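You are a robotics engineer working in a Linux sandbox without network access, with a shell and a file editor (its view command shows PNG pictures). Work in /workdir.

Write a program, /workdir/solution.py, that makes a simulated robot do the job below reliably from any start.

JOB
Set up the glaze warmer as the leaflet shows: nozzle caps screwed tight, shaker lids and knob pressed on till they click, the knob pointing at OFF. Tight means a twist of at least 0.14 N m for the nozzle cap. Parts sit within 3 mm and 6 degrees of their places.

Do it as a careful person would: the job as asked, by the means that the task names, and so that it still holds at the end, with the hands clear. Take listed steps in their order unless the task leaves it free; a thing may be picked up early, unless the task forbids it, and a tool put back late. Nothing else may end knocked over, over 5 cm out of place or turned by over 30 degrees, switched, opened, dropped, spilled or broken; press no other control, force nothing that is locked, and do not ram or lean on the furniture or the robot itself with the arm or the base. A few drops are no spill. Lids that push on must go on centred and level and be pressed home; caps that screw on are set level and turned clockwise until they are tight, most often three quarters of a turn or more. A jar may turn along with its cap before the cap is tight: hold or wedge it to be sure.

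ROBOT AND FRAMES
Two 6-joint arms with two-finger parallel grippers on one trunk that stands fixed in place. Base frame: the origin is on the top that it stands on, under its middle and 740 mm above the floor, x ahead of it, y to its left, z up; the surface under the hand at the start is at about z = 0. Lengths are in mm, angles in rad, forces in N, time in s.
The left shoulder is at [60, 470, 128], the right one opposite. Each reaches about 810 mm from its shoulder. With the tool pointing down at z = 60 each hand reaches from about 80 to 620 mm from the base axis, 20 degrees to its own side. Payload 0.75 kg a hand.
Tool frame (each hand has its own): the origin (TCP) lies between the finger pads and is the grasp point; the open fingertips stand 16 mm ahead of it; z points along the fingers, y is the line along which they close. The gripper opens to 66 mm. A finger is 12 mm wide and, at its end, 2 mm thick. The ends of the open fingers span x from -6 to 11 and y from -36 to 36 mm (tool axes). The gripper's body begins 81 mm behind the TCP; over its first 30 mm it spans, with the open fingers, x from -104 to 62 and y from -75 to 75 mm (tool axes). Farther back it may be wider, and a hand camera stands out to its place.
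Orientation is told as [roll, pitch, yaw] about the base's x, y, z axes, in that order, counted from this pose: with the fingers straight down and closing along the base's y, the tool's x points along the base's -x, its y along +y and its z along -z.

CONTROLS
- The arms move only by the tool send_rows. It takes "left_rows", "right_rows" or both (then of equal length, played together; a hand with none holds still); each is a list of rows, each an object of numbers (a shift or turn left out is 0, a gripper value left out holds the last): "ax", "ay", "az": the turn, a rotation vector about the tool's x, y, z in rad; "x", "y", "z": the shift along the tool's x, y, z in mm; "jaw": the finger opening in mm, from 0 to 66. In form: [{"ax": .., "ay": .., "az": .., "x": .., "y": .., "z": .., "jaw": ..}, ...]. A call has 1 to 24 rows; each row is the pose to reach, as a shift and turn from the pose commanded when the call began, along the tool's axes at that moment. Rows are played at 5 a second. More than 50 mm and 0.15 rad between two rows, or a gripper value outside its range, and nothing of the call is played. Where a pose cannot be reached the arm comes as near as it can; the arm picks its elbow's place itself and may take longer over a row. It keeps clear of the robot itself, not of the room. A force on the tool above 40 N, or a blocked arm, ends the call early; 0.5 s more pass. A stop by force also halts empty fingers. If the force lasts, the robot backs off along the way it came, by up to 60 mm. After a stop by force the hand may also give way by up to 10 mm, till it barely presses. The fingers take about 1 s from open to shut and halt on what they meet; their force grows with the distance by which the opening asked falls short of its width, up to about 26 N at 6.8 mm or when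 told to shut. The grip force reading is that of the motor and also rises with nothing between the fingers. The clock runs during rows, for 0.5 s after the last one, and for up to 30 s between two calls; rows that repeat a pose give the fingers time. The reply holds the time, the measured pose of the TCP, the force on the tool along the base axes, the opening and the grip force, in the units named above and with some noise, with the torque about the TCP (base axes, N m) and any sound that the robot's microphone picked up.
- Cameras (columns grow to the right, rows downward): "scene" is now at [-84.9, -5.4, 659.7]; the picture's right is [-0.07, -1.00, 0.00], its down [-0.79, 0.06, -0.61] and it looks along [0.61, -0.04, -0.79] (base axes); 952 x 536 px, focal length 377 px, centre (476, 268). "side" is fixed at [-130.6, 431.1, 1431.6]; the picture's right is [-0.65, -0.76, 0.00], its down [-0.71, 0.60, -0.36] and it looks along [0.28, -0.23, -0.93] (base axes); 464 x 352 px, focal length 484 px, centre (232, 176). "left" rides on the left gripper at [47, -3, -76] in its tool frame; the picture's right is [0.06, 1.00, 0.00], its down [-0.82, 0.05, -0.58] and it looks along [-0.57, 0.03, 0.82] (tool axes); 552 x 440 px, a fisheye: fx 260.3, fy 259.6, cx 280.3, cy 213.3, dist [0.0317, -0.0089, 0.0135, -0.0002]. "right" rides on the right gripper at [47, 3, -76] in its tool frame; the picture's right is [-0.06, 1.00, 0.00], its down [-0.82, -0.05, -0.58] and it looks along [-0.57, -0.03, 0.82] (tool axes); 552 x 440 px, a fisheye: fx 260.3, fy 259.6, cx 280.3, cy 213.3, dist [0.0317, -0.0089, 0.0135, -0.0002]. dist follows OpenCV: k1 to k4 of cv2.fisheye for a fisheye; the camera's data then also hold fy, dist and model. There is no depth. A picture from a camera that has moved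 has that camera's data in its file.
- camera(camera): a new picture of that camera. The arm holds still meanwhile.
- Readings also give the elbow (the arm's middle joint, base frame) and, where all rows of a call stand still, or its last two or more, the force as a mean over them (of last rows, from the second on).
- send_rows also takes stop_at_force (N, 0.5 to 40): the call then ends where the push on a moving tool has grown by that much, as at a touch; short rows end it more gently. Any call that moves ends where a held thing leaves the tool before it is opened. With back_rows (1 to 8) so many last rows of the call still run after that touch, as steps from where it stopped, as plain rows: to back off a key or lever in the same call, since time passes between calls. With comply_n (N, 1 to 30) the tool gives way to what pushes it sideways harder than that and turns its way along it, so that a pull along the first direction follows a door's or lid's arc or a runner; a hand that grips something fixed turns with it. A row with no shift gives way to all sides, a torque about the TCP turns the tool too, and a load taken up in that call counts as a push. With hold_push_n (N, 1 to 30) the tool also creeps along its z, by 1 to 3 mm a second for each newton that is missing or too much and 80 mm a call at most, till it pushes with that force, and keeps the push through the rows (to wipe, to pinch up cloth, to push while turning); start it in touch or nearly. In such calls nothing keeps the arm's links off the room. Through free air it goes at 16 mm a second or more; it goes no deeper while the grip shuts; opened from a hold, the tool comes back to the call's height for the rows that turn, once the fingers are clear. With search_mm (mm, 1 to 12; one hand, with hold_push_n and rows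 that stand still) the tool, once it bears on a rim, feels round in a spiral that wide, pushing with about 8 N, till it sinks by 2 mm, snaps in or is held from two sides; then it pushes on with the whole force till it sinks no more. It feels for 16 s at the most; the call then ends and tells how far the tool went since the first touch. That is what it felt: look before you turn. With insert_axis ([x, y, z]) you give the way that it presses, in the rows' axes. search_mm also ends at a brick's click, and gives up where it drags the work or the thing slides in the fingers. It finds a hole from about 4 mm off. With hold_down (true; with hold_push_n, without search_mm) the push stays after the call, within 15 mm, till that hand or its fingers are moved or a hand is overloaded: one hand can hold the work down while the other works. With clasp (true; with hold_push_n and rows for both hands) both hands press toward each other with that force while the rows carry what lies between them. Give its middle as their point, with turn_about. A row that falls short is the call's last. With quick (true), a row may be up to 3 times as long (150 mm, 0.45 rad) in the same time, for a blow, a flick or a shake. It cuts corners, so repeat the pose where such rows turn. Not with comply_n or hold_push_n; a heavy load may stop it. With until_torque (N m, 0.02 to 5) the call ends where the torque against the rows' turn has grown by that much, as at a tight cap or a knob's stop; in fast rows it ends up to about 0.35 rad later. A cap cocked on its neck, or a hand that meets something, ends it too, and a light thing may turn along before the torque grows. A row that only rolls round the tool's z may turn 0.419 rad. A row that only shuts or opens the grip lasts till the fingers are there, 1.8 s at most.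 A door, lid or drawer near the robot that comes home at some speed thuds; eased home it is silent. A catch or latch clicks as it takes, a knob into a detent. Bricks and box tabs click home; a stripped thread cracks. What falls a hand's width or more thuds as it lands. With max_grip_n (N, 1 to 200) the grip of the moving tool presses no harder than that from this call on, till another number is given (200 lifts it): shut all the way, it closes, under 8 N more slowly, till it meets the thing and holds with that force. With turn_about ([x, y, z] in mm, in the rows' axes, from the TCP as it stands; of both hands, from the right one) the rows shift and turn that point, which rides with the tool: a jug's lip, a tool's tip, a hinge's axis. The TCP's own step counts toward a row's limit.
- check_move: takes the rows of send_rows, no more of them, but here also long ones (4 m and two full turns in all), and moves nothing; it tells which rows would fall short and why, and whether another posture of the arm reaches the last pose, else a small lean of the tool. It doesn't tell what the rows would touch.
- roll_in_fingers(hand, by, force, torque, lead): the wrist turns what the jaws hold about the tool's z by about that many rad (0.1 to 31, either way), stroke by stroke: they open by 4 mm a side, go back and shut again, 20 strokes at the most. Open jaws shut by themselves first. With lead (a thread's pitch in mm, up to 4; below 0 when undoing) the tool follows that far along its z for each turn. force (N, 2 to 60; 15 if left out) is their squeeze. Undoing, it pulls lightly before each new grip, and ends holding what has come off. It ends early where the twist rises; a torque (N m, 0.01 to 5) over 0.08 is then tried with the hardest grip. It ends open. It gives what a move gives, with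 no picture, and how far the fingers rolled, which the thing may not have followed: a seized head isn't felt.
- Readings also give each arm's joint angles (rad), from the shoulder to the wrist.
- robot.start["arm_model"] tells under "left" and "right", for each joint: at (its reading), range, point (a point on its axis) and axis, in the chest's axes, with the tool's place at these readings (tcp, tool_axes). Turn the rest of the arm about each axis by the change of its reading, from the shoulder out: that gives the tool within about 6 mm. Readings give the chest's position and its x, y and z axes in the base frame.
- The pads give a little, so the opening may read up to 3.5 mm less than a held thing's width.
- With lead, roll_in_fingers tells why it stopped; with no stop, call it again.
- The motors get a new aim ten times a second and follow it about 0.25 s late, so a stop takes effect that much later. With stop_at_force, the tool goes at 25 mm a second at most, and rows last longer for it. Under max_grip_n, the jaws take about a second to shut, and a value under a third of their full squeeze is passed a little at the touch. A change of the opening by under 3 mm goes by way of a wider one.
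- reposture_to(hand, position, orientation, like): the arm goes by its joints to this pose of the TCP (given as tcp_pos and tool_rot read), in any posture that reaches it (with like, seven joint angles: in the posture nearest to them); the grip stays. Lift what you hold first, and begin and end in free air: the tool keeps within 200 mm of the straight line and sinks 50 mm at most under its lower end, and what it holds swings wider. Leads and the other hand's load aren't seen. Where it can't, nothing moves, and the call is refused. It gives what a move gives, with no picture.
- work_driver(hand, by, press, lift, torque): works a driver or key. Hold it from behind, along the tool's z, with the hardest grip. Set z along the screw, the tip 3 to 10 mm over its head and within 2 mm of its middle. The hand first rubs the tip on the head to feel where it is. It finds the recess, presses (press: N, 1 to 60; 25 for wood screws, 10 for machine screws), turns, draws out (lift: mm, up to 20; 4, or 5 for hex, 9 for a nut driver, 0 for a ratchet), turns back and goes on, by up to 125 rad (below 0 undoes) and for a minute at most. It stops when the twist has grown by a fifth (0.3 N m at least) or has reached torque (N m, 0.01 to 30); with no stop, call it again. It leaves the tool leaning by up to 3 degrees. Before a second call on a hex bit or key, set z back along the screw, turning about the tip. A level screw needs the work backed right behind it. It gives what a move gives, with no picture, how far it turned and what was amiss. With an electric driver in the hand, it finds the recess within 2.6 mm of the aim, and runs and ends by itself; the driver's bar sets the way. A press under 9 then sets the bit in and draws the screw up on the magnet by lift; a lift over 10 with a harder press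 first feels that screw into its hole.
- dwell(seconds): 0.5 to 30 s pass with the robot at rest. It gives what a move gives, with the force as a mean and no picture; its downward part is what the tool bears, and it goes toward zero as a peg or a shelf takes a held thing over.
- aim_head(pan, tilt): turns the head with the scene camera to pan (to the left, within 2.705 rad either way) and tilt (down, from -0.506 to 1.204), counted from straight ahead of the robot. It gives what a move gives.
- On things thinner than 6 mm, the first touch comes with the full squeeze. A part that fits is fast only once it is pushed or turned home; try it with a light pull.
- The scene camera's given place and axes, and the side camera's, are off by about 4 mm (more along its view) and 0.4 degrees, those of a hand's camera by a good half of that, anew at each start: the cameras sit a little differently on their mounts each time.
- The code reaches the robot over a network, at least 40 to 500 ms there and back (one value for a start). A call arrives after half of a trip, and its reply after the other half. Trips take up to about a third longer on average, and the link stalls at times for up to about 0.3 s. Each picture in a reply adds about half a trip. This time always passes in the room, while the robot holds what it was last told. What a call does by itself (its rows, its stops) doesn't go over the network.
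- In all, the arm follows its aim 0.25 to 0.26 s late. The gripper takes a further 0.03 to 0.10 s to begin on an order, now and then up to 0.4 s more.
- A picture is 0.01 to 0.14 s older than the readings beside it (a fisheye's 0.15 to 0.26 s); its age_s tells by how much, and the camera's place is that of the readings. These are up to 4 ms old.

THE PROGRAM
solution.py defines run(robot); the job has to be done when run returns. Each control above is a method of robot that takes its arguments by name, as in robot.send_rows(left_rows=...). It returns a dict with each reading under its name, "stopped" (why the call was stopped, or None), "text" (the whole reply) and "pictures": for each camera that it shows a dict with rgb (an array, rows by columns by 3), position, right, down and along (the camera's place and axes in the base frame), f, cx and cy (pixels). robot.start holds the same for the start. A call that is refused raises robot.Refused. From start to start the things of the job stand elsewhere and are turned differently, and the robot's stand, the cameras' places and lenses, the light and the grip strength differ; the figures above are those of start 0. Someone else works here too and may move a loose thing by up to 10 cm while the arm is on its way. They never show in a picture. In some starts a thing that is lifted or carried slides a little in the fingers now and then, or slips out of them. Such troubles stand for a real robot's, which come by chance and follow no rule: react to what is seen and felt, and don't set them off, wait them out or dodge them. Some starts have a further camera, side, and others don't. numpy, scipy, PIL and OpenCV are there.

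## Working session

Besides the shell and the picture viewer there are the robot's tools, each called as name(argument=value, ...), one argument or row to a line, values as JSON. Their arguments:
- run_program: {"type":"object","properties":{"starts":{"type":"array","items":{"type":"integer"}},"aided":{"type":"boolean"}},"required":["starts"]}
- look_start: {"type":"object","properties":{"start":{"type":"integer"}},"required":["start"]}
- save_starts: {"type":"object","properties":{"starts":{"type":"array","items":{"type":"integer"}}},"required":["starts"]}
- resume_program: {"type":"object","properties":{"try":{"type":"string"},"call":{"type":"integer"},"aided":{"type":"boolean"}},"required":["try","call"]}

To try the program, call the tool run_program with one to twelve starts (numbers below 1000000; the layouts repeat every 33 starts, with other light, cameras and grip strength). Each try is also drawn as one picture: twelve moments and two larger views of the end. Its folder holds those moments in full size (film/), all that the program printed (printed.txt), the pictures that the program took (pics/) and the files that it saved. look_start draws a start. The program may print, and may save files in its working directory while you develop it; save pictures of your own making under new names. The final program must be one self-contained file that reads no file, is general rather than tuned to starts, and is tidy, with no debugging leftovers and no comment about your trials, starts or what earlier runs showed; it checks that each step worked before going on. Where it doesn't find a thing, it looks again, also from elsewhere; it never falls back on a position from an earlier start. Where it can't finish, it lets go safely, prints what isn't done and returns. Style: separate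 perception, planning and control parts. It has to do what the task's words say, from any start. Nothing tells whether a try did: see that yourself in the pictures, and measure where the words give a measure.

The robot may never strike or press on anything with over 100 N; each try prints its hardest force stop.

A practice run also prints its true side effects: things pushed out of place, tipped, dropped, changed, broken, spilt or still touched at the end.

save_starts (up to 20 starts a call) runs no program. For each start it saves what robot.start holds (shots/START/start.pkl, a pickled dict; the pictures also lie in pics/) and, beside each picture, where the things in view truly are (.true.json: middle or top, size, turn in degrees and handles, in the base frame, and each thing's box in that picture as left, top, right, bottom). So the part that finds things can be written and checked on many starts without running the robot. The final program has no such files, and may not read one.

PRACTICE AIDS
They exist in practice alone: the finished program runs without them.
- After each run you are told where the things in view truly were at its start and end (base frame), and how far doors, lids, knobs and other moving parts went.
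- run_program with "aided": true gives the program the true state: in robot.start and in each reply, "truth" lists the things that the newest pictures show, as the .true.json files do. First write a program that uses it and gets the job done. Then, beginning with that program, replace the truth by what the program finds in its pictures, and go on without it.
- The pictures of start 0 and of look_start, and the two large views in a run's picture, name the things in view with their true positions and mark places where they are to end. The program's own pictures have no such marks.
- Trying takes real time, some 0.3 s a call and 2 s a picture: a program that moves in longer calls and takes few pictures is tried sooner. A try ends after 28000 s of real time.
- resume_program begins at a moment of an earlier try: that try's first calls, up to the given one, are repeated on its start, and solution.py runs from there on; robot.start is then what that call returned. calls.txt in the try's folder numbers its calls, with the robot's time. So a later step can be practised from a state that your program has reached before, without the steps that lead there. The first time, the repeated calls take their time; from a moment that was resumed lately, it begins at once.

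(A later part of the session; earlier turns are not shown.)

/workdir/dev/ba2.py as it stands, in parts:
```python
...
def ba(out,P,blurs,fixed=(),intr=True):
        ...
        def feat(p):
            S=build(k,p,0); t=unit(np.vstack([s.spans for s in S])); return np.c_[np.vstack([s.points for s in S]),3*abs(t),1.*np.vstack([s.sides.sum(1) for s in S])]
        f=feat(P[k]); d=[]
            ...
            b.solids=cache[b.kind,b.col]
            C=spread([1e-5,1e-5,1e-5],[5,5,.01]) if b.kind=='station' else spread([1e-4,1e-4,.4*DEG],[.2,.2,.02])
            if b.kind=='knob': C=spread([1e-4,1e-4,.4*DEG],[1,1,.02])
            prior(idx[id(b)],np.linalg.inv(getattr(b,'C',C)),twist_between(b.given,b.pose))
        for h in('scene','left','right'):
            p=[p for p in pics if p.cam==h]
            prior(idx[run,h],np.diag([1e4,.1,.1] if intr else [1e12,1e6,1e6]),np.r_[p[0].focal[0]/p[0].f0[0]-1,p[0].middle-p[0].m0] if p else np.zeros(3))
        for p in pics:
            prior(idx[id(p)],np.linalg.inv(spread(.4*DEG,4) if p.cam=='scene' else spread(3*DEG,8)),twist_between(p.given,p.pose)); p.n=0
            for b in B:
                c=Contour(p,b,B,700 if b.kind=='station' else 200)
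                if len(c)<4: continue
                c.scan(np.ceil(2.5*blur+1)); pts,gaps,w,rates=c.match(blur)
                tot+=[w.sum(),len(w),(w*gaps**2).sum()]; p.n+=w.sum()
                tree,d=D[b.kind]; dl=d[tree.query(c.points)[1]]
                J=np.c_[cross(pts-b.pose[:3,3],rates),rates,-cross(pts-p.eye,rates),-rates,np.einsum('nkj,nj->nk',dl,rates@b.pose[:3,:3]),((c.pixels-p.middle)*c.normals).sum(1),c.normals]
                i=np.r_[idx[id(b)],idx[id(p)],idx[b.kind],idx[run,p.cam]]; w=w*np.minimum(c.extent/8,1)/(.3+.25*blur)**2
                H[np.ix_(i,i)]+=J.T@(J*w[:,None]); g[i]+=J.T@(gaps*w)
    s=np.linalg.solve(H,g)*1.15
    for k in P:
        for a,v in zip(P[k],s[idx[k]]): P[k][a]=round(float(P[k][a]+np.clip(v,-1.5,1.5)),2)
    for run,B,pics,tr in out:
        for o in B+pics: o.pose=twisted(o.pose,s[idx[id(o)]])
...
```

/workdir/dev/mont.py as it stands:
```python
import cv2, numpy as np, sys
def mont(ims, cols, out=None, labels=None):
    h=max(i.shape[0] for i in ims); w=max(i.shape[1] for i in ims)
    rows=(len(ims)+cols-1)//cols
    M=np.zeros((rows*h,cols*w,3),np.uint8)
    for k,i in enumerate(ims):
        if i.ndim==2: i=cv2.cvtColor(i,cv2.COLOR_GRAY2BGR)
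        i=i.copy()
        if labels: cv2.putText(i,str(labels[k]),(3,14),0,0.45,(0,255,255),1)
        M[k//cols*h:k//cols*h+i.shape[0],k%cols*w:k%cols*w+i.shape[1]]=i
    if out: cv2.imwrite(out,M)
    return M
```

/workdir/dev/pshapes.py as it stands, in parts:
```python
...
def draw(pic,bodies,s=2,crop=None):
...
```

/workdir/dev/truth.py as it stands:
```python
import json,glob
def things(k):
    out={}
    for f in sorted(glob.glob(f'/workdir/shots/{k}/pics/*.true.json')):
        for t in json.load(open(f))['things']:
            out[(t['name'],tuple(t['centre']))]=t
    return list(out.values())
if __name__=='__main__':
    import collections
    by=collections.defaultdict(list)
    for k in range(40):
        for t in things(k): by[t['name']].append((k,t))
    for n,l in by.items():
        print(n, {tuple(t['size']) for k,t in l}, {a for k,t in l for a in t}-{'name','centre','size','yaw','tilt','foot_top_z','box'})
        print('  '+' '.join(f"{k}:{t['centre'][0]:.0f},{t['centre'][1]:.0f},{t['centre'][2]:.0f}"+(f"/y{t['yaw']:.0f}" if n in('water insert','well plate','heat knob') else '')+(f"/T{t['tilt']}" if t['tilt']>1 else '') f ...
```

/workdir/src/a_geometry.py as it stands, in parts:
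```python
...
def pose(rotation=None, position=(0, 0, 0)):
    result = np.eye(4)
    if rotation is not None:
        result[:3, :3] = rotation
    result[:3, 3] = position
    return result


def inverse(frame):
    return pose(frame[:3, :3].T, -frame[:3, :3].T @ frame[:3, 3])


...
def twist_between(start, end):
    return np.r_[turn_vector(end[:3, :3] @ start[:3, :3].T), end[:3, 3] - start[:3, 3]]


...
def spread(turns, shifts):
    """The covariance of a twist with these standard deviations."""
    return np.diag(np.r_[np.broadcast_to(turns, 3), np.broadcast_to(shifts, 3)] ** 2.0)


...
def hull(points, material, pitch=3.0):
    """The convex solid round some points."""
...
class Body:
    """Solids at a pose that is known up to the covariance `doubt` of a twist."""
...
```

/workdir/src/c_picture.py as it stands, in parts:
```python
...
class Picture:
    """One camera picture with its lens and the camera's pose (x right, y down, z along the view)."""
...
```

View /workdir/start0/pics/000_scene.png

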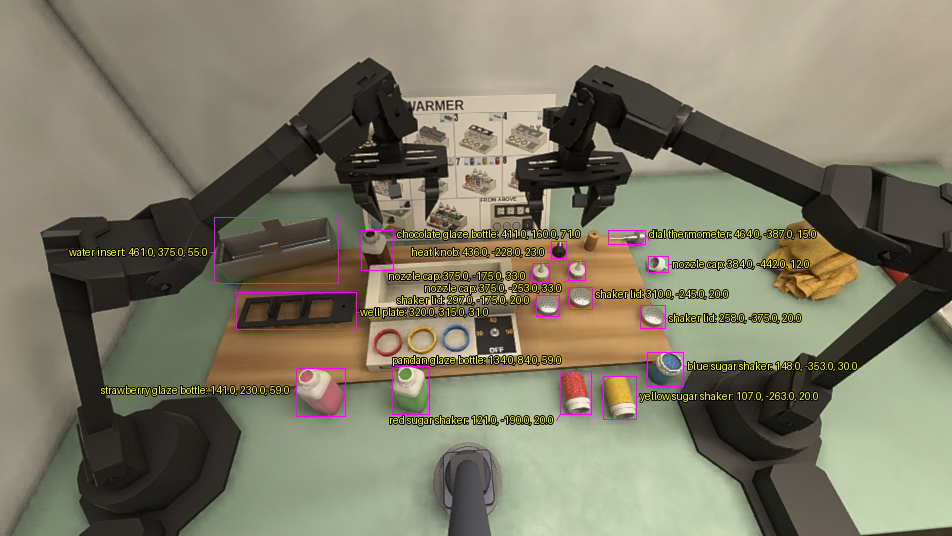

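```bash
cd /workdir && python3 dev/truth.py; cat > dev/t.py <<'E'
exec(open('/workdir/dev/ba1.py').read().split("if __name__")[0])
out,P=pickle.load(open('dev/ba3.pkl','rb'))
for k in P: print(k,' '.join(f'{a}={v:.1f}' for a,v in P[k].items()))
s=pickle.load(open('shots/0/start.pkl','rb'))
for j in s['arm_model']['left']: print(j, s['arm_model']['left'][j] if isinstance(s['arm_model']['left'],dict) else '')
E
OMP_NUM_THREADS=1 python3 dev/t.py
```

```text
water insert {(223.0, 76.0, 86.0)} set()
  0:461,375,55/y-77 1:549,332,53/y106/T9 2:475,365,55/y-90 3:537,434,54/y29/T6 4:488,407,54/y167/T6 5:529,427,55/y-99 6:499,451,55/y-96 7:425,365,55/y-90 8:432,357,55/y93 9:215,270,55/y-47/T7 10:457,287,53/y166/T5 11:499,308,53/y156/T5 12:461,453,53/y-162/T5 13:493,426,53/y-81/T13 14:465,346,55/y68 15:446,320,54/y157/T5 16:488,143,55/y89 17:470,389,55/y-104 18:505,332,55/y-85 19:519,345,55/y-66 20:516,430,55/y110 21:469,420,55/y128 22:475,365,55/y-90 23:509,373,51/y-105/T8 24:475,265,55/y-90 25:475,265,55/y-90 26:519,306,52/y-4/T5 27:425,315,55/y-90 28:488,420,55/y-74 29:511,407,55/y65 30:498,371,53/y-43/T6 31:555,360,53/y-180/T5 32:496,409,55/y89 33:461,375,55/y-77 34:549,332,53/y106/T9
well plate {(215.0, 67.0, 22.0)} set()
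  0:320,315,31/y-90 1:370,265,31/y-90 2:370,365,31/y-90 3:370,365,31/y-90 4:320,365,31/y-90 5:370,365,31/y-90 6:370,365,31/y-90 7:320,365,31/y-90 8:320,315,31/y-90 9:370,265,31/y-90 10:270,265,31/y-90 11:320,265,31/y-90 12:270,415,31/y-90 13:320,365,31/y-90 14:320,265,31/y-90 15:270,265,31/y-90 16:370,265,31/y-90 17:320,315,31/y-90 18:370,265,31/y-90 19:370,265,31/y-90 20:370,365,31/y-90 21:320,365,31/y-90 22:370,365,31/y-90 23:320,315,31/y-90 24:370,265,31/y-90 25:370,265,31/y-90 26:320,315,31/y-90 27:320,315,31/y-90 28:370,365,31/y-90 29:370,315,31/y-90 30:320,315,31/y-90 31:370,315,31/y-90 32:370,315,31/y-90 33:320,315,31/y-90 34:370,265,31/y-90
chocolate glaze bottle {(42.0, 42.0, 118.0)} set()
  0:411,160,71 1:484,119,71 2:463,171,71 3:152,343,21/T90 4:143,198,59 5:243,534,59 6:289,392,71 7:274,531,59 8:409,205,71 9:181,107,59 10:183,274,71 11:196,369,71 12:191,523,71 13:142,232,59 14:234,370,71 15:79,249,59 16:460,349,71 17:127,353,59 18:124,315,21/T90 19:271,371,71 20:200,582,21/T90 21:121,195,59 22:154,-60,21/T90 23:357,575,21/T90 24:110,175,21/T90 25:121,267,26/T90 26:129,194,59 27:196,211,71 28:249,529,59 29:280,488,59 30:142,181,59 31:290,246,71 32:237,395,71 33:411,160,71 34:484,119,71
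strawberry glaze bottle {(42.0, 42.0, 118.0)} set()
  0:141,230,59 1:194,425,63/T16 2:176,350,59 3:248,595,21/T90 4:196,537,59 5:235,359,71 6:135,336,21/T90 7:178,274,33/T90 8:142,218,59 9:269,430,59 10:93,-29,59 11:117,229,59 12:142,357,71 13:195,306,71 14:431,40,71 15:151,353,71 16:143,347,21/T90 17:430,159,71 18:221,508,21/T90 19:105,225,21/T90 20:224,362,71 21:141,111,59 22:185,298,59 23:434,88,71 24:184,325,59 25:281,154,71 26:202,476,59 27:73,329,21/T90 28:172,298,59 29:149,343,21/T90 30:406,79,71 31:247,399,71 32:256,214,71 33:141,230,59 34:194,425,63/T16
pandan glaze bottle {(42.0, 42.0, 118.0)} set()
  0:134,84,59 1:137,293,21/T90 2:270,335,71 3:291,401,71 4:185,363,71 5:191,86,59 6:178,161,59 7:117,270,59 8:136,324,59 9:569,243,59 10:93,175,59 11:137,58,59 12:125,672,21/T90 13:119,9,59 14:222,287,71 15:189,221,71 16:271,353,71 17:82,197,21/T90 18:283,208,71 19:179,320,59 20:179,53,59 21:132,277,59 22:103,-145,59 23:57,214,21/T90 24:321,501,21/T90 25:461,44,71 26:195,347,71 27:185,276,71 28:501,117,71 29:188,66,59 30:201,492,59 31:624,281,21/T90 32:464,-7,71 33:134,84,59 34:137,293,21/T90
red sugar shaker {(40.0, 40.0, 60.0)} set()
  0:121,-190,20/T90 1:170,-251,20/T90 2:169,-103,20/T90 3:182,-130,30 4:125,-132,30 5:155,-127,20/T90 6:242,-131,42 7:239,-125,42 8:149,-205,30 9:164,-222,20/T90 10:152,-227,42 11:119,-196,20/T90 12:180,-79,42 13:217,-125,42 14:205,-235,42 15:172,-237,42 16:247,-205,42 17:131,-170,30 18:166,-234,20/T90 19:156,-284,20/T90 20:185,-134,30 21:217,-188,42 22:239,-108,42 23:113,-162,20/T90 24:284,-225,42 25:192,-227,30 26:139,-178,30 27:217,-175,42 28:188,-117,30 29:267,-175,42 30:217,-175,42 31:238,-157,42 32:183,-216,30 33:121,-190,20/T90 34:170,-251,20/T90
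yellow sugar shaker {(40.0, 40.0, 60.0)} set()
  0:107,-263,20/T90 1:290,-311,42 2:260,-180,42 3:282,-178,42 4:182,-198,42 5:267,-203,42 6:291,-210,42 7:193,-218,42 8:232,-262,42 9:156,-332,20/T90 10:68,-333,30 11:116,-349,20/T90 12:167,-153,42 13:121,-233,20/T90 14:129,-335,30 15:167,-303,42 16:232,-293,42 17:227,-227,42 18:227,-303,42 19:267,-303,42 20:169,-257,30 21:143,-231,30 22:171,-197,20/T90 23:194,-244,42 24:237,-300,42 25:168,-325,20/T90 26:231,-228,42 27:203,-273,42 28:157,-188,20/T90 29:247,-243,42 30:136,-268,30 31:273,-347,42 32:267,-253,42 33:107,-263,20/T90 34:290,-311,42
blue sugar shaker {(40.0, 40.0, 60.0)} set()
  0:148,-353,30 1:190,-375,30 2:229,-398,20/T90 3:193,-221,30 4:185,-281,42 5:208,-394,20/T90 6:193,-265,30 7:102,-317,20/T90 8:236,-335,42 9:199,-431,30 10:141,-356,42 11:217,-381,42 12:141,-257,42 13:125,-330,20/T90 14:217,-381,42 15:190,-425,42 16:228,-415,42 17:198,-373,42 18:227,-410,42 19:185,-417,30 20:260,-379,30 21:242,-332,42 22:166,-266,20/T90 23:220,-381,42 24:269,-434,42 25:257,-488,20/T90 26:114,-317,20/T90 27:228,-328,42 28:265,-330,42 29:280,-341,42 30:244,-412,30 31:273,-412,30 32:187,-359,30 33:148,-353,30 34:190,-375,30
dial thermometer {(33.0, 33.0, 77.0)} set()
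  0:464,-387,15/T88 1:463,-482,10/T78 2:186,-354,10/T77 3:168,-328,10/T77 4:434,-327,22/T77 5:183,-237,10/T78 6:551,-235,16/T67 7:418,-63,22/T77 8:491,-288,10/T77 9:480,-198,22/T77 10:385,-88,22/T77 11:209,-480,10/T77 12:456,-227,16/T67 13:245,-323,22/T77 14:185,-486,10/T77 15:433,-447,10/T78 16:546,-397,16/T67 17:479,-342,17/T69 18:580,-336,10/T77 19:564,-424,10/T78 20:328,-368,10/T78 21:395,-375,10/T77 22:521,-304,20/T96 23:380,-434,10/T78 24:425,-437,17/T69 25:351,-223,22/T77 26:212,-396,15/T88 27:143,-231,10/T78 28:498,-4,22/T77 29:217,-410,10/T78 30:518,-253,10/T78 31:524,-222,17/T69 32:457,-76,22/T77 33:464,-387,15/T88 34:463,-482,10/T78
nozzle cap {(33.0, 33.0, 42.0)} set()
  0:384,-442,12/T117 19:403,-458,26/T27 27:409,-439,11/T117 28:413,-359,26/T27 33:384,-442,12/T117
shaker lid {(43.0, 43.0, 16.0)} set()
  1:323,-447,17/T28 5:330,-345,18/T32 6:319,-349,17/T26 15:279,-448,17/T27 23:308,-400,16/T25 24:372,-448,17/T28 34:323,-447,17/T28
heat knob {(32.0, 35.0, 21.0)} set()
  0:436,-228,23/y78 1:502,-214,23/y-175 2:501,-72,23/y29 3:477,-159,23/y-25 4:443,-150,23/y-90 5:481,-81,23/y-60 6:522,-167,23/y-173 7:444,-150,23/y-90 8:454,-105,23/y96 9:493,-250,23/y-90 10:369,-228,23/y149 11:443,-250,23/y-90 12:493,-124,11/y-144 13:493,-179,17/y113/T31 14:449,-225,23/y82 15:426,-268,23/y-56 16:492,-179,23/y-132 17:444,-200,23/y-90 18:470,-138,23/y-37 19:541,-264,17/y103/T37 20:494,-151,23/y-90 21:397,-37,23/y180 22:513,-177,23/y159 23:444,-200,23/y-90 24:586,-282,11/y171 25:464,-142,23/y-46 26:443,-200,23/y-90 27:453,-142,23/y-23 28:570,-161,11/y157/T121 29:575,-225,11/y-91 30:446,-170,23/y-152 31:495,-135,23/y-8 32:489,-223,23/y-104 33:436,-228,23/y78 34:502,-214,23/y-175
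station hx=89.6 hy=134.3 deck=42.3 step=-5.5 top=90.3 cx0=3.7 cx1=80.3 cy=112.8 floor=34.0 rx=-53.0 ry=38.1 rp=60.0 ri=20.7 ro=24.5 rz=53.5 dx0=-85.8 dx1=-10.1 dy0=-126.6 dy1=-57.1 kx=-44.1 ky=-91.9 kr=7.8 kz=45.0 sr=2.4 sz=55.3 bx=49.9 by=-0.1 bhx=154.3 bhy=419.3 px=169.7 py=-329.8 pr=11.9 pz=58.0
insert hx=110.4 hy=36.5 h=61.2 tab=17.0 H=84.2 wall=2.0 ledge=1.9 lz=54.5 fl=3.8
plate hx=108.2 hy=33.6 t=1.7 H=20.2 w0=-75.0 wp=60.0 wh=21.5 fin=2.4 fy=17.8 hole=88.7 hr=3.0
bottle h=20.6 r=9.1 z1=82.2 z2=93.1 z3=103.7 r3=16.2 rn=11.9 H=116.2 ri=9.1
shaker r=19.6 z1=43.2 z2=53.0 rn=18.4 H=58.6 ri=15.6
cap r=15.9 h=15.8 rt=15.3 rn=5.6 r2=2.1 H=41.8 ri=13.5
lid r=21.4 h=12.9 r2=18.9 h2=14.5 H=16.0
thermo rs=2.5 z1=42.0 r1=7.0 z2=65.0 r2=16.5 H=77.0
knob r=15.8 h=4.8 w=6.1 x0=-14.7 x1=8.3 x2=18.1 H=20.5 l0=1.8 l1=16.2 lw=1.6
at [0.94056, 0.51697, 0.0, 0.76812, -0.00017, 1.86942, 0.93724]
range [[-3.05433, 3.05433], [-1.81514, 1.22173], [0.0, 0.0], [0.03491, 3.10669], [-3.05433, 3.05433], [-1.8326, 2.19911], [-3.05433, 3.05433]]
point [[60.0, 470.0, -48.0], [60.0, 470.0, 0.0], [60.0, 470.0, 0.0], [177.9, 308.4, 231.4], [291.0, 153.3, 287.7], [347.5, 75.8, 315.9], [346.7, 76.9, 211.2]]
axis [[0.0, 0.0, -1.0], [0.8079, 0.5893, 0.0], [0.0, 0.0, 0.0], [0.8079, 0.5893, 0.0], [-0.5654, 0.7752, -0.2818], [0.8079, 0.5893, 0.0001], [0.0076, -0.0106, 0.9999]]
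slides [False, False, False, False, False, False, False]
tcp [346.1, 77.9, 116.2]
tool_axes [[-1.0, 0.0026, 0.0068], [0.0027, 0.9999, 0.0105], [-0.0068, 0.0106, -0.9999]]
```

```bash
cd /workdir && cat > dev/t.py <<'E'
import pickle,cv2,sys
sys.path.insert(0,'dev')
from mont import mont
log=pickle.load(open('runs/004_start7/log.pkl','rb'))
print(log[1][2]['text']); print(log[2][2]['text'][:600])
ims=[(i,r['pictures']['left']['rgb'][...,::-1]) for i,(n,k,r) in enumerate(log) if 'left' in r['pictures']]
print([i for i,_ in ims])
mont([cv2.resize(ims[k][1],None,fx=1.5,fy=1.5,interpolation=cv2.INTER_CUBIC) for k in (2,4,12,14)],2,'v/a.png')
E
python3 dev/t.py
```

```text
clock: 3.0
left_tcp_pos: [326.0, 559.4, 325.8]
left_tool_rot: [-0.012, -0.002, -0.003]
left_force: [-8.9, -3.6, -10.5]
left_torque: [0.14, -0.21, 0.05]
left_finger_gap: 66.0
left_gripper_force: 0.0
left_joint angles: [-0.333, -0.211, 0.0, 1.471, 0.012, 1.883, -0.333]
left_elbow: [54.5, 467.1, 433.5]
right_tcp_pos: [327.4, -566.1, 328.4]
right_tool_rot: [0.016, -0.003, 0.0]
right_force: [-8.0, 4.9, -9.6]
right_torque: [-0.18, -0.26, -0.08]
right_finger_gap: 66.1
right_gripper_force: 0.0
right_joint angles: [-0.356, -0.197, 0.0, 1.447, 0.016, 1.894, -0.353]
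right_elbow: [58.5, -470.0, 434.0]
left joints allow a turn about the tool's z of: [2.618, -3.316]
right joints allow a turn about the tool's z of: [3.316, -2.618]
chest position: [0.0, -0.0, 128.2]
chest axes: [[1.0, 0.0, 0.0], [0.0, 1.0, 0.0], [0.0, 0.0, 1.0]]
head pan, tilt: [0.297, 1.066]
taken
[0, 4, 7, 10, 64, 66, 68, 70, 72, 74, 76, 78, 80, 82, 84, 86, 88]
```

View /workdir/v/a.png

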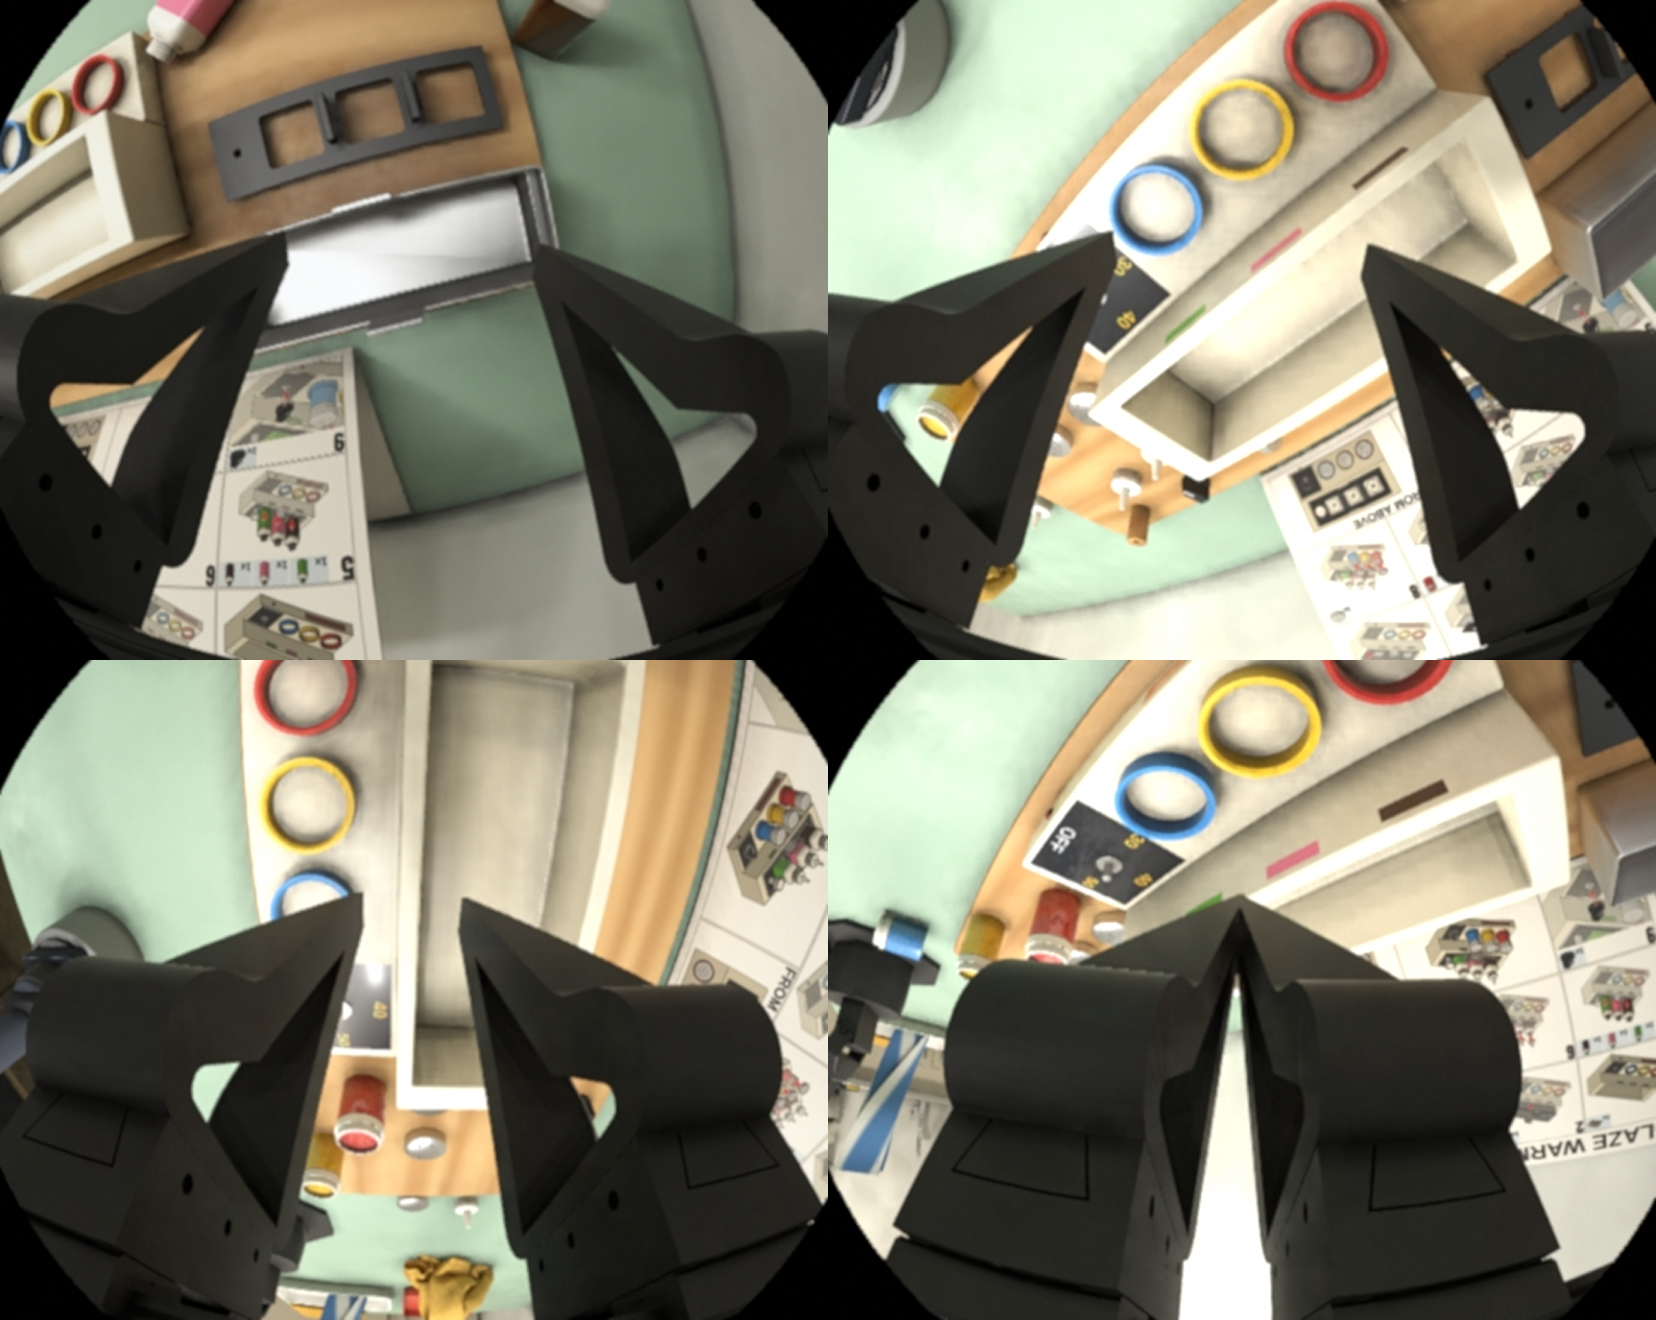

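```bash
cd /workdir && cat > dev/t.py <<'E'
exec(open('/workdir/dev/ba2.py').read().split("if __name__=")[0])
out,P=pickle.load(open('dev/ba3.pkl','rb'))
ob=build
def build(n,p,col=None):
    if n!='leaf': return ob(n,p,col)
    p=type('P',(),p)
    return [hull([(x,y,z) for y in(p.y0,p.y1) for x,z in((p.x0,0),(p.x1,p.z1),(p.x2,0))],UNKNOWN,6.1)]
Q=dict(station=P['station'],leaf=dict(x0=225,x1=350,z1=275,x2=400,y0=-246,y1=178))
o2=[]
for run,B,pics,tr in out:
    l=Body(build('leaf',Q['leaf']),B[0].pose); l.kind='leaf'; l.col=None; l.C=spread([1e-5,1e-5,.01],[3,3,.01])
    for p in pics[:9]:
        q=Picture(dict(rgb=p.rgb,f=1,cx=0,cy=0,right=X,down=Y,along=Z,position=X)); p.colours=q.colours; p.contrast=q.contrast
    o2.append((run,[B[0],l],pics[:9],tr))
mont([draw(o2[k][2][0],o2[k][1],1)[:400,200:800] for k in range(9)],3,'v/a.png',[o[0] for o in o2])
E
OMP_NUM_THREADS=1 python3 dev/t.py
```

```text
(no output)
```

View /workdir/v/a.png

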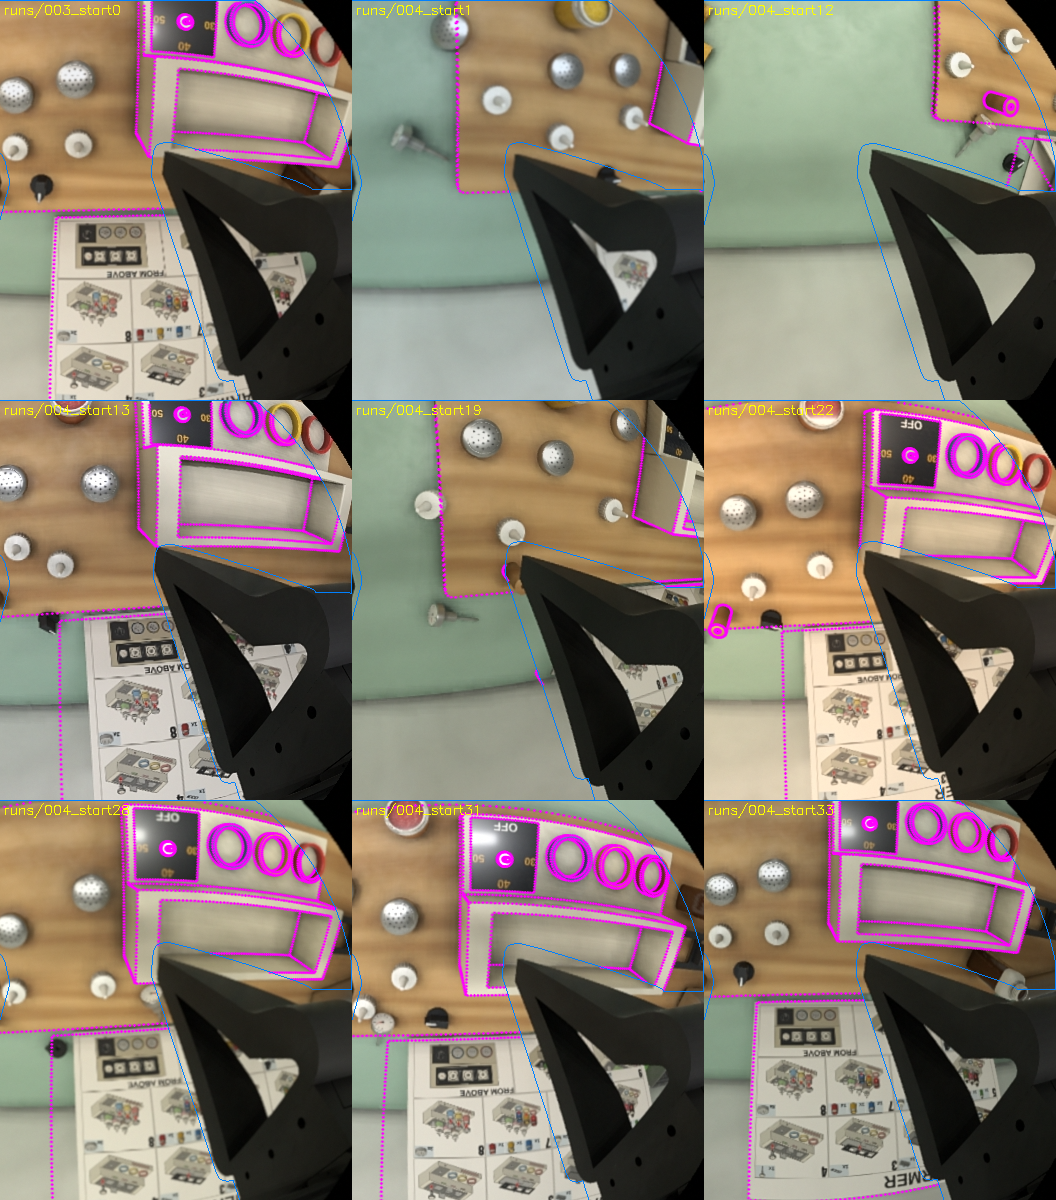

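```bash
cd /workdir && sed -i 's/y0=-246,y1=178/y0=-212,y1=212/; s/B\[0\].pose); l.kind/shifted(B[0].pose,[0,-33*(run[-2:] in ("t0","33")),0])); l.kind/; s/\[3,3,.01\]/[3,6,.01]/; $d' dev/t.py && cat >> dev/t.py <<'E'
ba(o2,Q,(3,3,3,3,2,2,2,1.5,1.5,1),intr=False)
for o in o2: print(o[0],o[1][0].pose[:2,3],twist_between(o[1][0].pose,o[1][1].pose)[2:5])
mont([draw([p for p in o2[k][2] if p.cam=='scene'][0],o2[k][1],1)[:400,100:900] for k in (0,1,2,7)],2,'v/a.png')
E
OMP_NUM_THREADS=1 python3 dev/t.py | grep -v '\[0. 0. 0.\]' | tail -14
```

```text
004_start28 [ 0. -0.] [-0.  0. -0.] [-0. -0. -0.] [-0.  0.  0.]
004_start31 [ 0. -0.] [-0. -0. -0.] [-0. -0. -0.] [-0.  0.  0.]
004_start6 [-0.  0.] [-0. -0. -0.] [-0. -0.  0.] [-0.  0.  0.]
runs/003_start0 [275.  30.] [ -0.02   7.93 -34.15]
runs/004_start1 [325. -20.] [-0.01  2.92 -7.94]
runs/004_start12 [225. 130.] [ 0.   -1.31 -0.55]
runs/004_start13 [275.  80.] [-0.   -0.81  0.15]
runs/004_start19 [325. -20.] [-0.   -0.87  0.05]
runs/004_start22 [325.  80.] [ 0.   -1.3  -1.53]
runs/004_start28 [325.  80.] [ 0.   -1.2  -0.57]
runs/004_start31 [325.  30.] [ 0.   -1.29 -0.74]
runs/004_start33 [275.  30.] [ -0.02   6.88 -34.21]
runs/004_start6 [325.  80.] [-0.   10.77  8.23]
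runs/004_start7 [275.  80.] [ 0.01  3.42 10.28]
```

View /workdir/v/a.png

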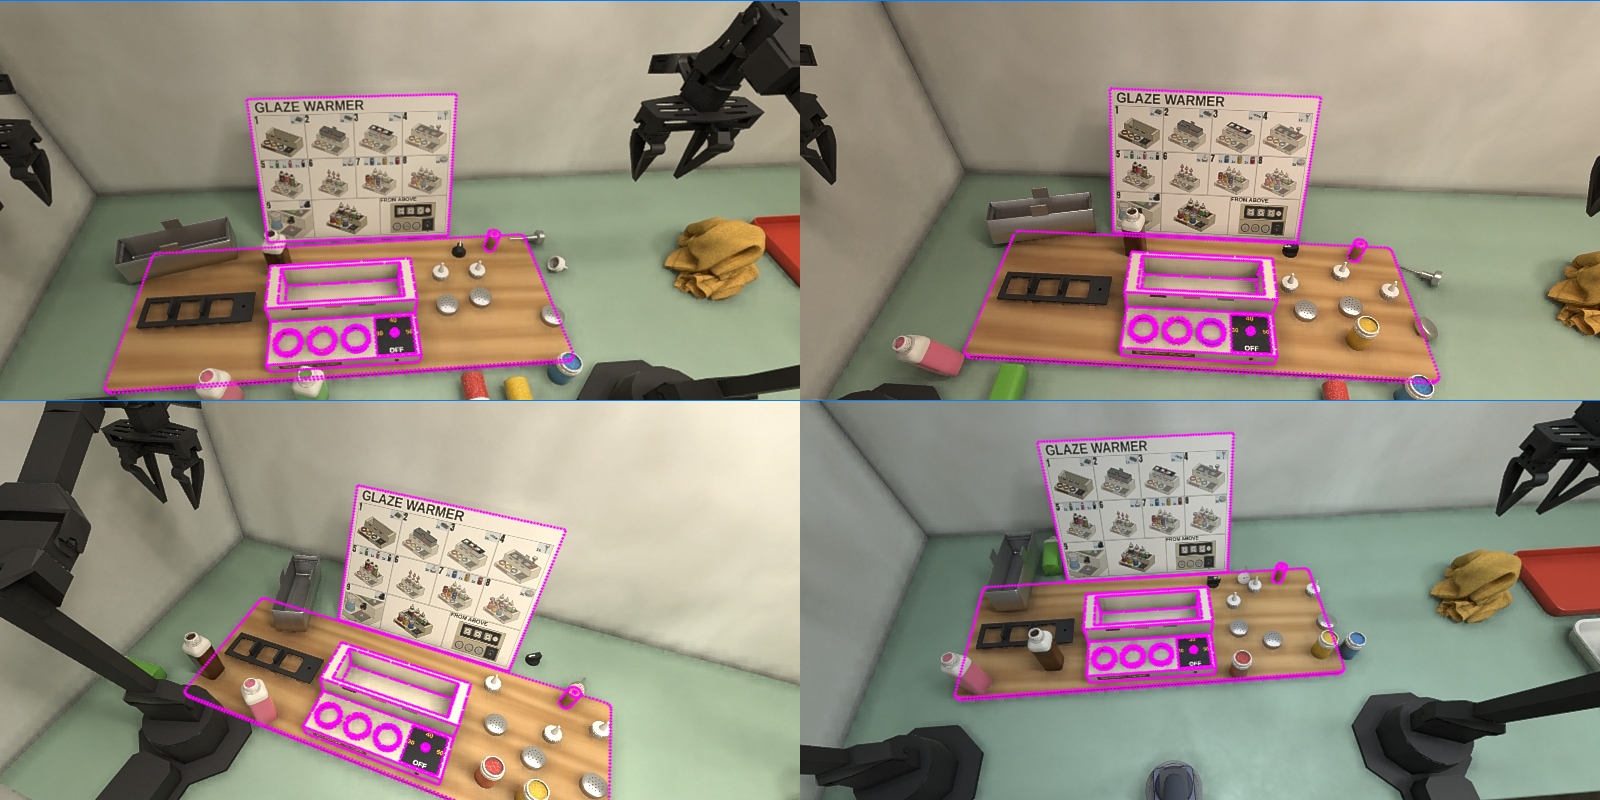

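```bash
cd /workdir && OMP_NUM_THREADS=1 python3 dev/t.py | grep '^leaf'; cat > dev/fing.py <<'E'
exec(open('/workdir/dev/ba2.py').read().split("if __name__=")[0].replace("spread(3*DEG,8)","spread(.25*DEG,2.3)").replace("S=build(k,p,0)","S=build(k,p,1)").replace("dl=d[tree.query(c.points)[1]]","dl=d[tree.query(c.points*[1,b.col,1])[1]]*[1,b.col,1]"))
out,P=pickle.load(open('dev/ba3.pkl','rb'))
def build(n,p,s):
    p=type('P',(),p)
    return [hull([(x,s*y,z) for x,y,z in pts],BLACK) for pts in (
      [(p.a,p.y0,p.z),(p.b,p.y0,p.z),(p.a,p.y1,p.z),(p.b,p.y1,p.z),(p.hx,p.hy,-55),(p.hx+6,22,-55),(p.ox,22,-34),(p.ox,p.iy,-34)],
      [(x,y,z) for y in(p.k0,p.k1) for x,z in((p.ox,-36),(p.u1,-44),(p.u2,-50),(p.u3,-57),(21,-82),(-17,-82),(-17,-55))])]
Q=dict(fin=dict(a=9.6,b=0,y0=0,y1=1.8,z=16,hx=-21,hy=5,ox=19,iy=4,k0=7,k1=24,u1=25,u2=27.5,u3=28))
o2=[]
for run,B,pics,tr in out:
    for h in('left','right'):
        seen=set()
        for p in pics[2:]:
            if p.cam!=h or round(p.gap/5) in seen or p.gap<5: continue
            seen.add(round(p.gap/5))
            q=Picture(dict(rgb=p.rgb,f=1,cx=0,cy=0,right=X,down=Y,along=Z,position=X)); p.colours=q.colours; p.contrast=q.contrast
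            r,c=np.indices(p.valid.shape); p.valid=(np.hypot(c-p.middle[0],r-p.middle[1])<250)&(r<370)
            p.given=p.pose=inverse(p.tool)@p.given; F=[]
            for s in(-1,1):
                b=Body(None,pose(None,(0,s*p.gap/2,0))); b.kind='fin'; b.col=s; b.C=spread(1e-5,[.01,.15,.01]); F.append(b)
            o2.append((run+h+str(p.gap),F,[p],None))
import io,contextlib
f=io.StringIO()
with contextlib.redirect_stdout(f): ba(o2,Q,(7,7,5,5,4,3,3,2,2,2,1.5,1.5,1,1),intr=False,fixed=[('fin','z')])
print('\n'.join(f.getvalue().split('\n')[11:15]))
for o in o2: p=o[2][0]; print(o[0][9:],(p.pose-p.given)[:3,3],p.given[:3,3])
mont([draw(o2[k][2][0],o2[k][1],1.5)[150:] for k in (0,1,7,8)],2,'v/a.png')
E
OMP_NUM_THREADS=1 python3 dev/fing.py
```

```text
leaf x0=218.9 x1=364.5 z1=266.6 x2=402.8 y0=-210.7 y1=211.4
1.5 match 0.592 rms 0.991
1 match 0.532 rms 0.759
1 match 0.532 rms 0.728
fin a=8.0 b=-3.4 y0=0.1 y1=-1.4 z=16.0 hx=-42.0 hy=18.1 ox=17.8 iy=3.2 k0=3.7 k1=21.2 u1=25.8 u2=26.9 u3=26.6
start0left66.2 [-4.05  1.23  5.35] [ 47.88  -3.11 -75.17]
start0right65.9 [-3.06 -1.12  3.69] [ 46.78   3.28 -75.22]
start1left66.1 [-3.89 -0.63  3.41] [ 47.34  -3.   -74.52]
start1right66.1 [-0.45 -1.24  1.46] [ 46.08   2.94 -75.49]
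start12left65.9 [-0.69 -0.21  0.61] [ 46.57  -3.02 -74.95]
start12right66.2 [-5.2  -1.62  5.83] [ 47.22   3.28 -75.44]
start13left65.8 [-1.09  1.57  0.99] [ 47.41  -2.14 -74.67]
start13left39.8 [-1.87 -0.06  1.78] [ 47.46  -1.91 -74.96]
start13left24.7 [-3.42  0.7   2.91] [ 48.07  -3.14 -75.02]
start13right66.2 [-4.96  1.69  2.45] [ 47.17   2.5  -74.88]
start13right40.1 [-5.84  1.5   2.97] [ 47.37   2.49 -74.79]
start13right25.1 [-6.55  1.58  3.76] [ 47.79   2.17 -74.93]
start19left65.8 [-4.31 -0.41  3.3 ] [ 47.34  -2.31 -74.93]
start19right66.3 [-2.7  -2.    6.86] [ 46.71   2.65 -75.56]
start22left66.3 [-1.24 -0.8   3.65] [ 47.06  -2.   -75.29]
start22right65.9 [-2.92  0.22  2.53] [ 46.62   2.47 -75.44]
start28left65.8 [-4.18 -0.09  4.56] [ 47.48  -3.2  -74.59]
start28right65.9 [-0.46 -0.5   2.71] [ 46.35   2.77 -75.68]
start31left66.1 [-0.66  1.62 -0.09] [ 46.83  -3.71 -75.07]
start31right65.7 [-1.26 -1.77  5.1 ] [ 46.88   3.29 -75.58]
start33left66.0 [-2.96  2.55  4.86] [ 46.98  -3.57 -74.59]
start33left39.8 [-4.67  2.07  5.76] [ 47.82  -3.22 -74.86]
start33left24.9 [-4.12  0.5   6.33] [ 46.85  -3.7  -75.02]
start33right66.0 [-2.49 -0.83  4.42] [ 46.81   3.61 -75.47]
start33right40.0 [-3.17  0.11  4.55] [ 46.97   3.2  -75.39]
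start33right24.8 [-3.66  0.29  5.57] [ 46.94   2.55 -75.61]
start6left65.9 [-0.08  0.13  1.53] [ 46.3   -3.9  -74.93]
start6right65.8 [-1.97 -0.61  6.33] [ 47.09   3.33 -75.54]
start7left66.0 [-3.64  2.75  4.35] [ 47.49  -2.81 -74.92]
start7left40.1 [-4.46  1.93  4.72] [ 47.57  -2.55 -74.87]
start7left25.1 [-4.57 -0.08  5.23] [ 47.56  -3.67 -75.22]
start7right66.1 [-4.7  -1.13  4.25] [ 46.85   2.98 -75.5 ]
start7right39.9 [-5.18 -1.22  4.67] [ 46.7    2.96 -75.32]
start7right25.0 [-5.03 -0.83  5.38] [ 46.22   2.77 -75.52]
```

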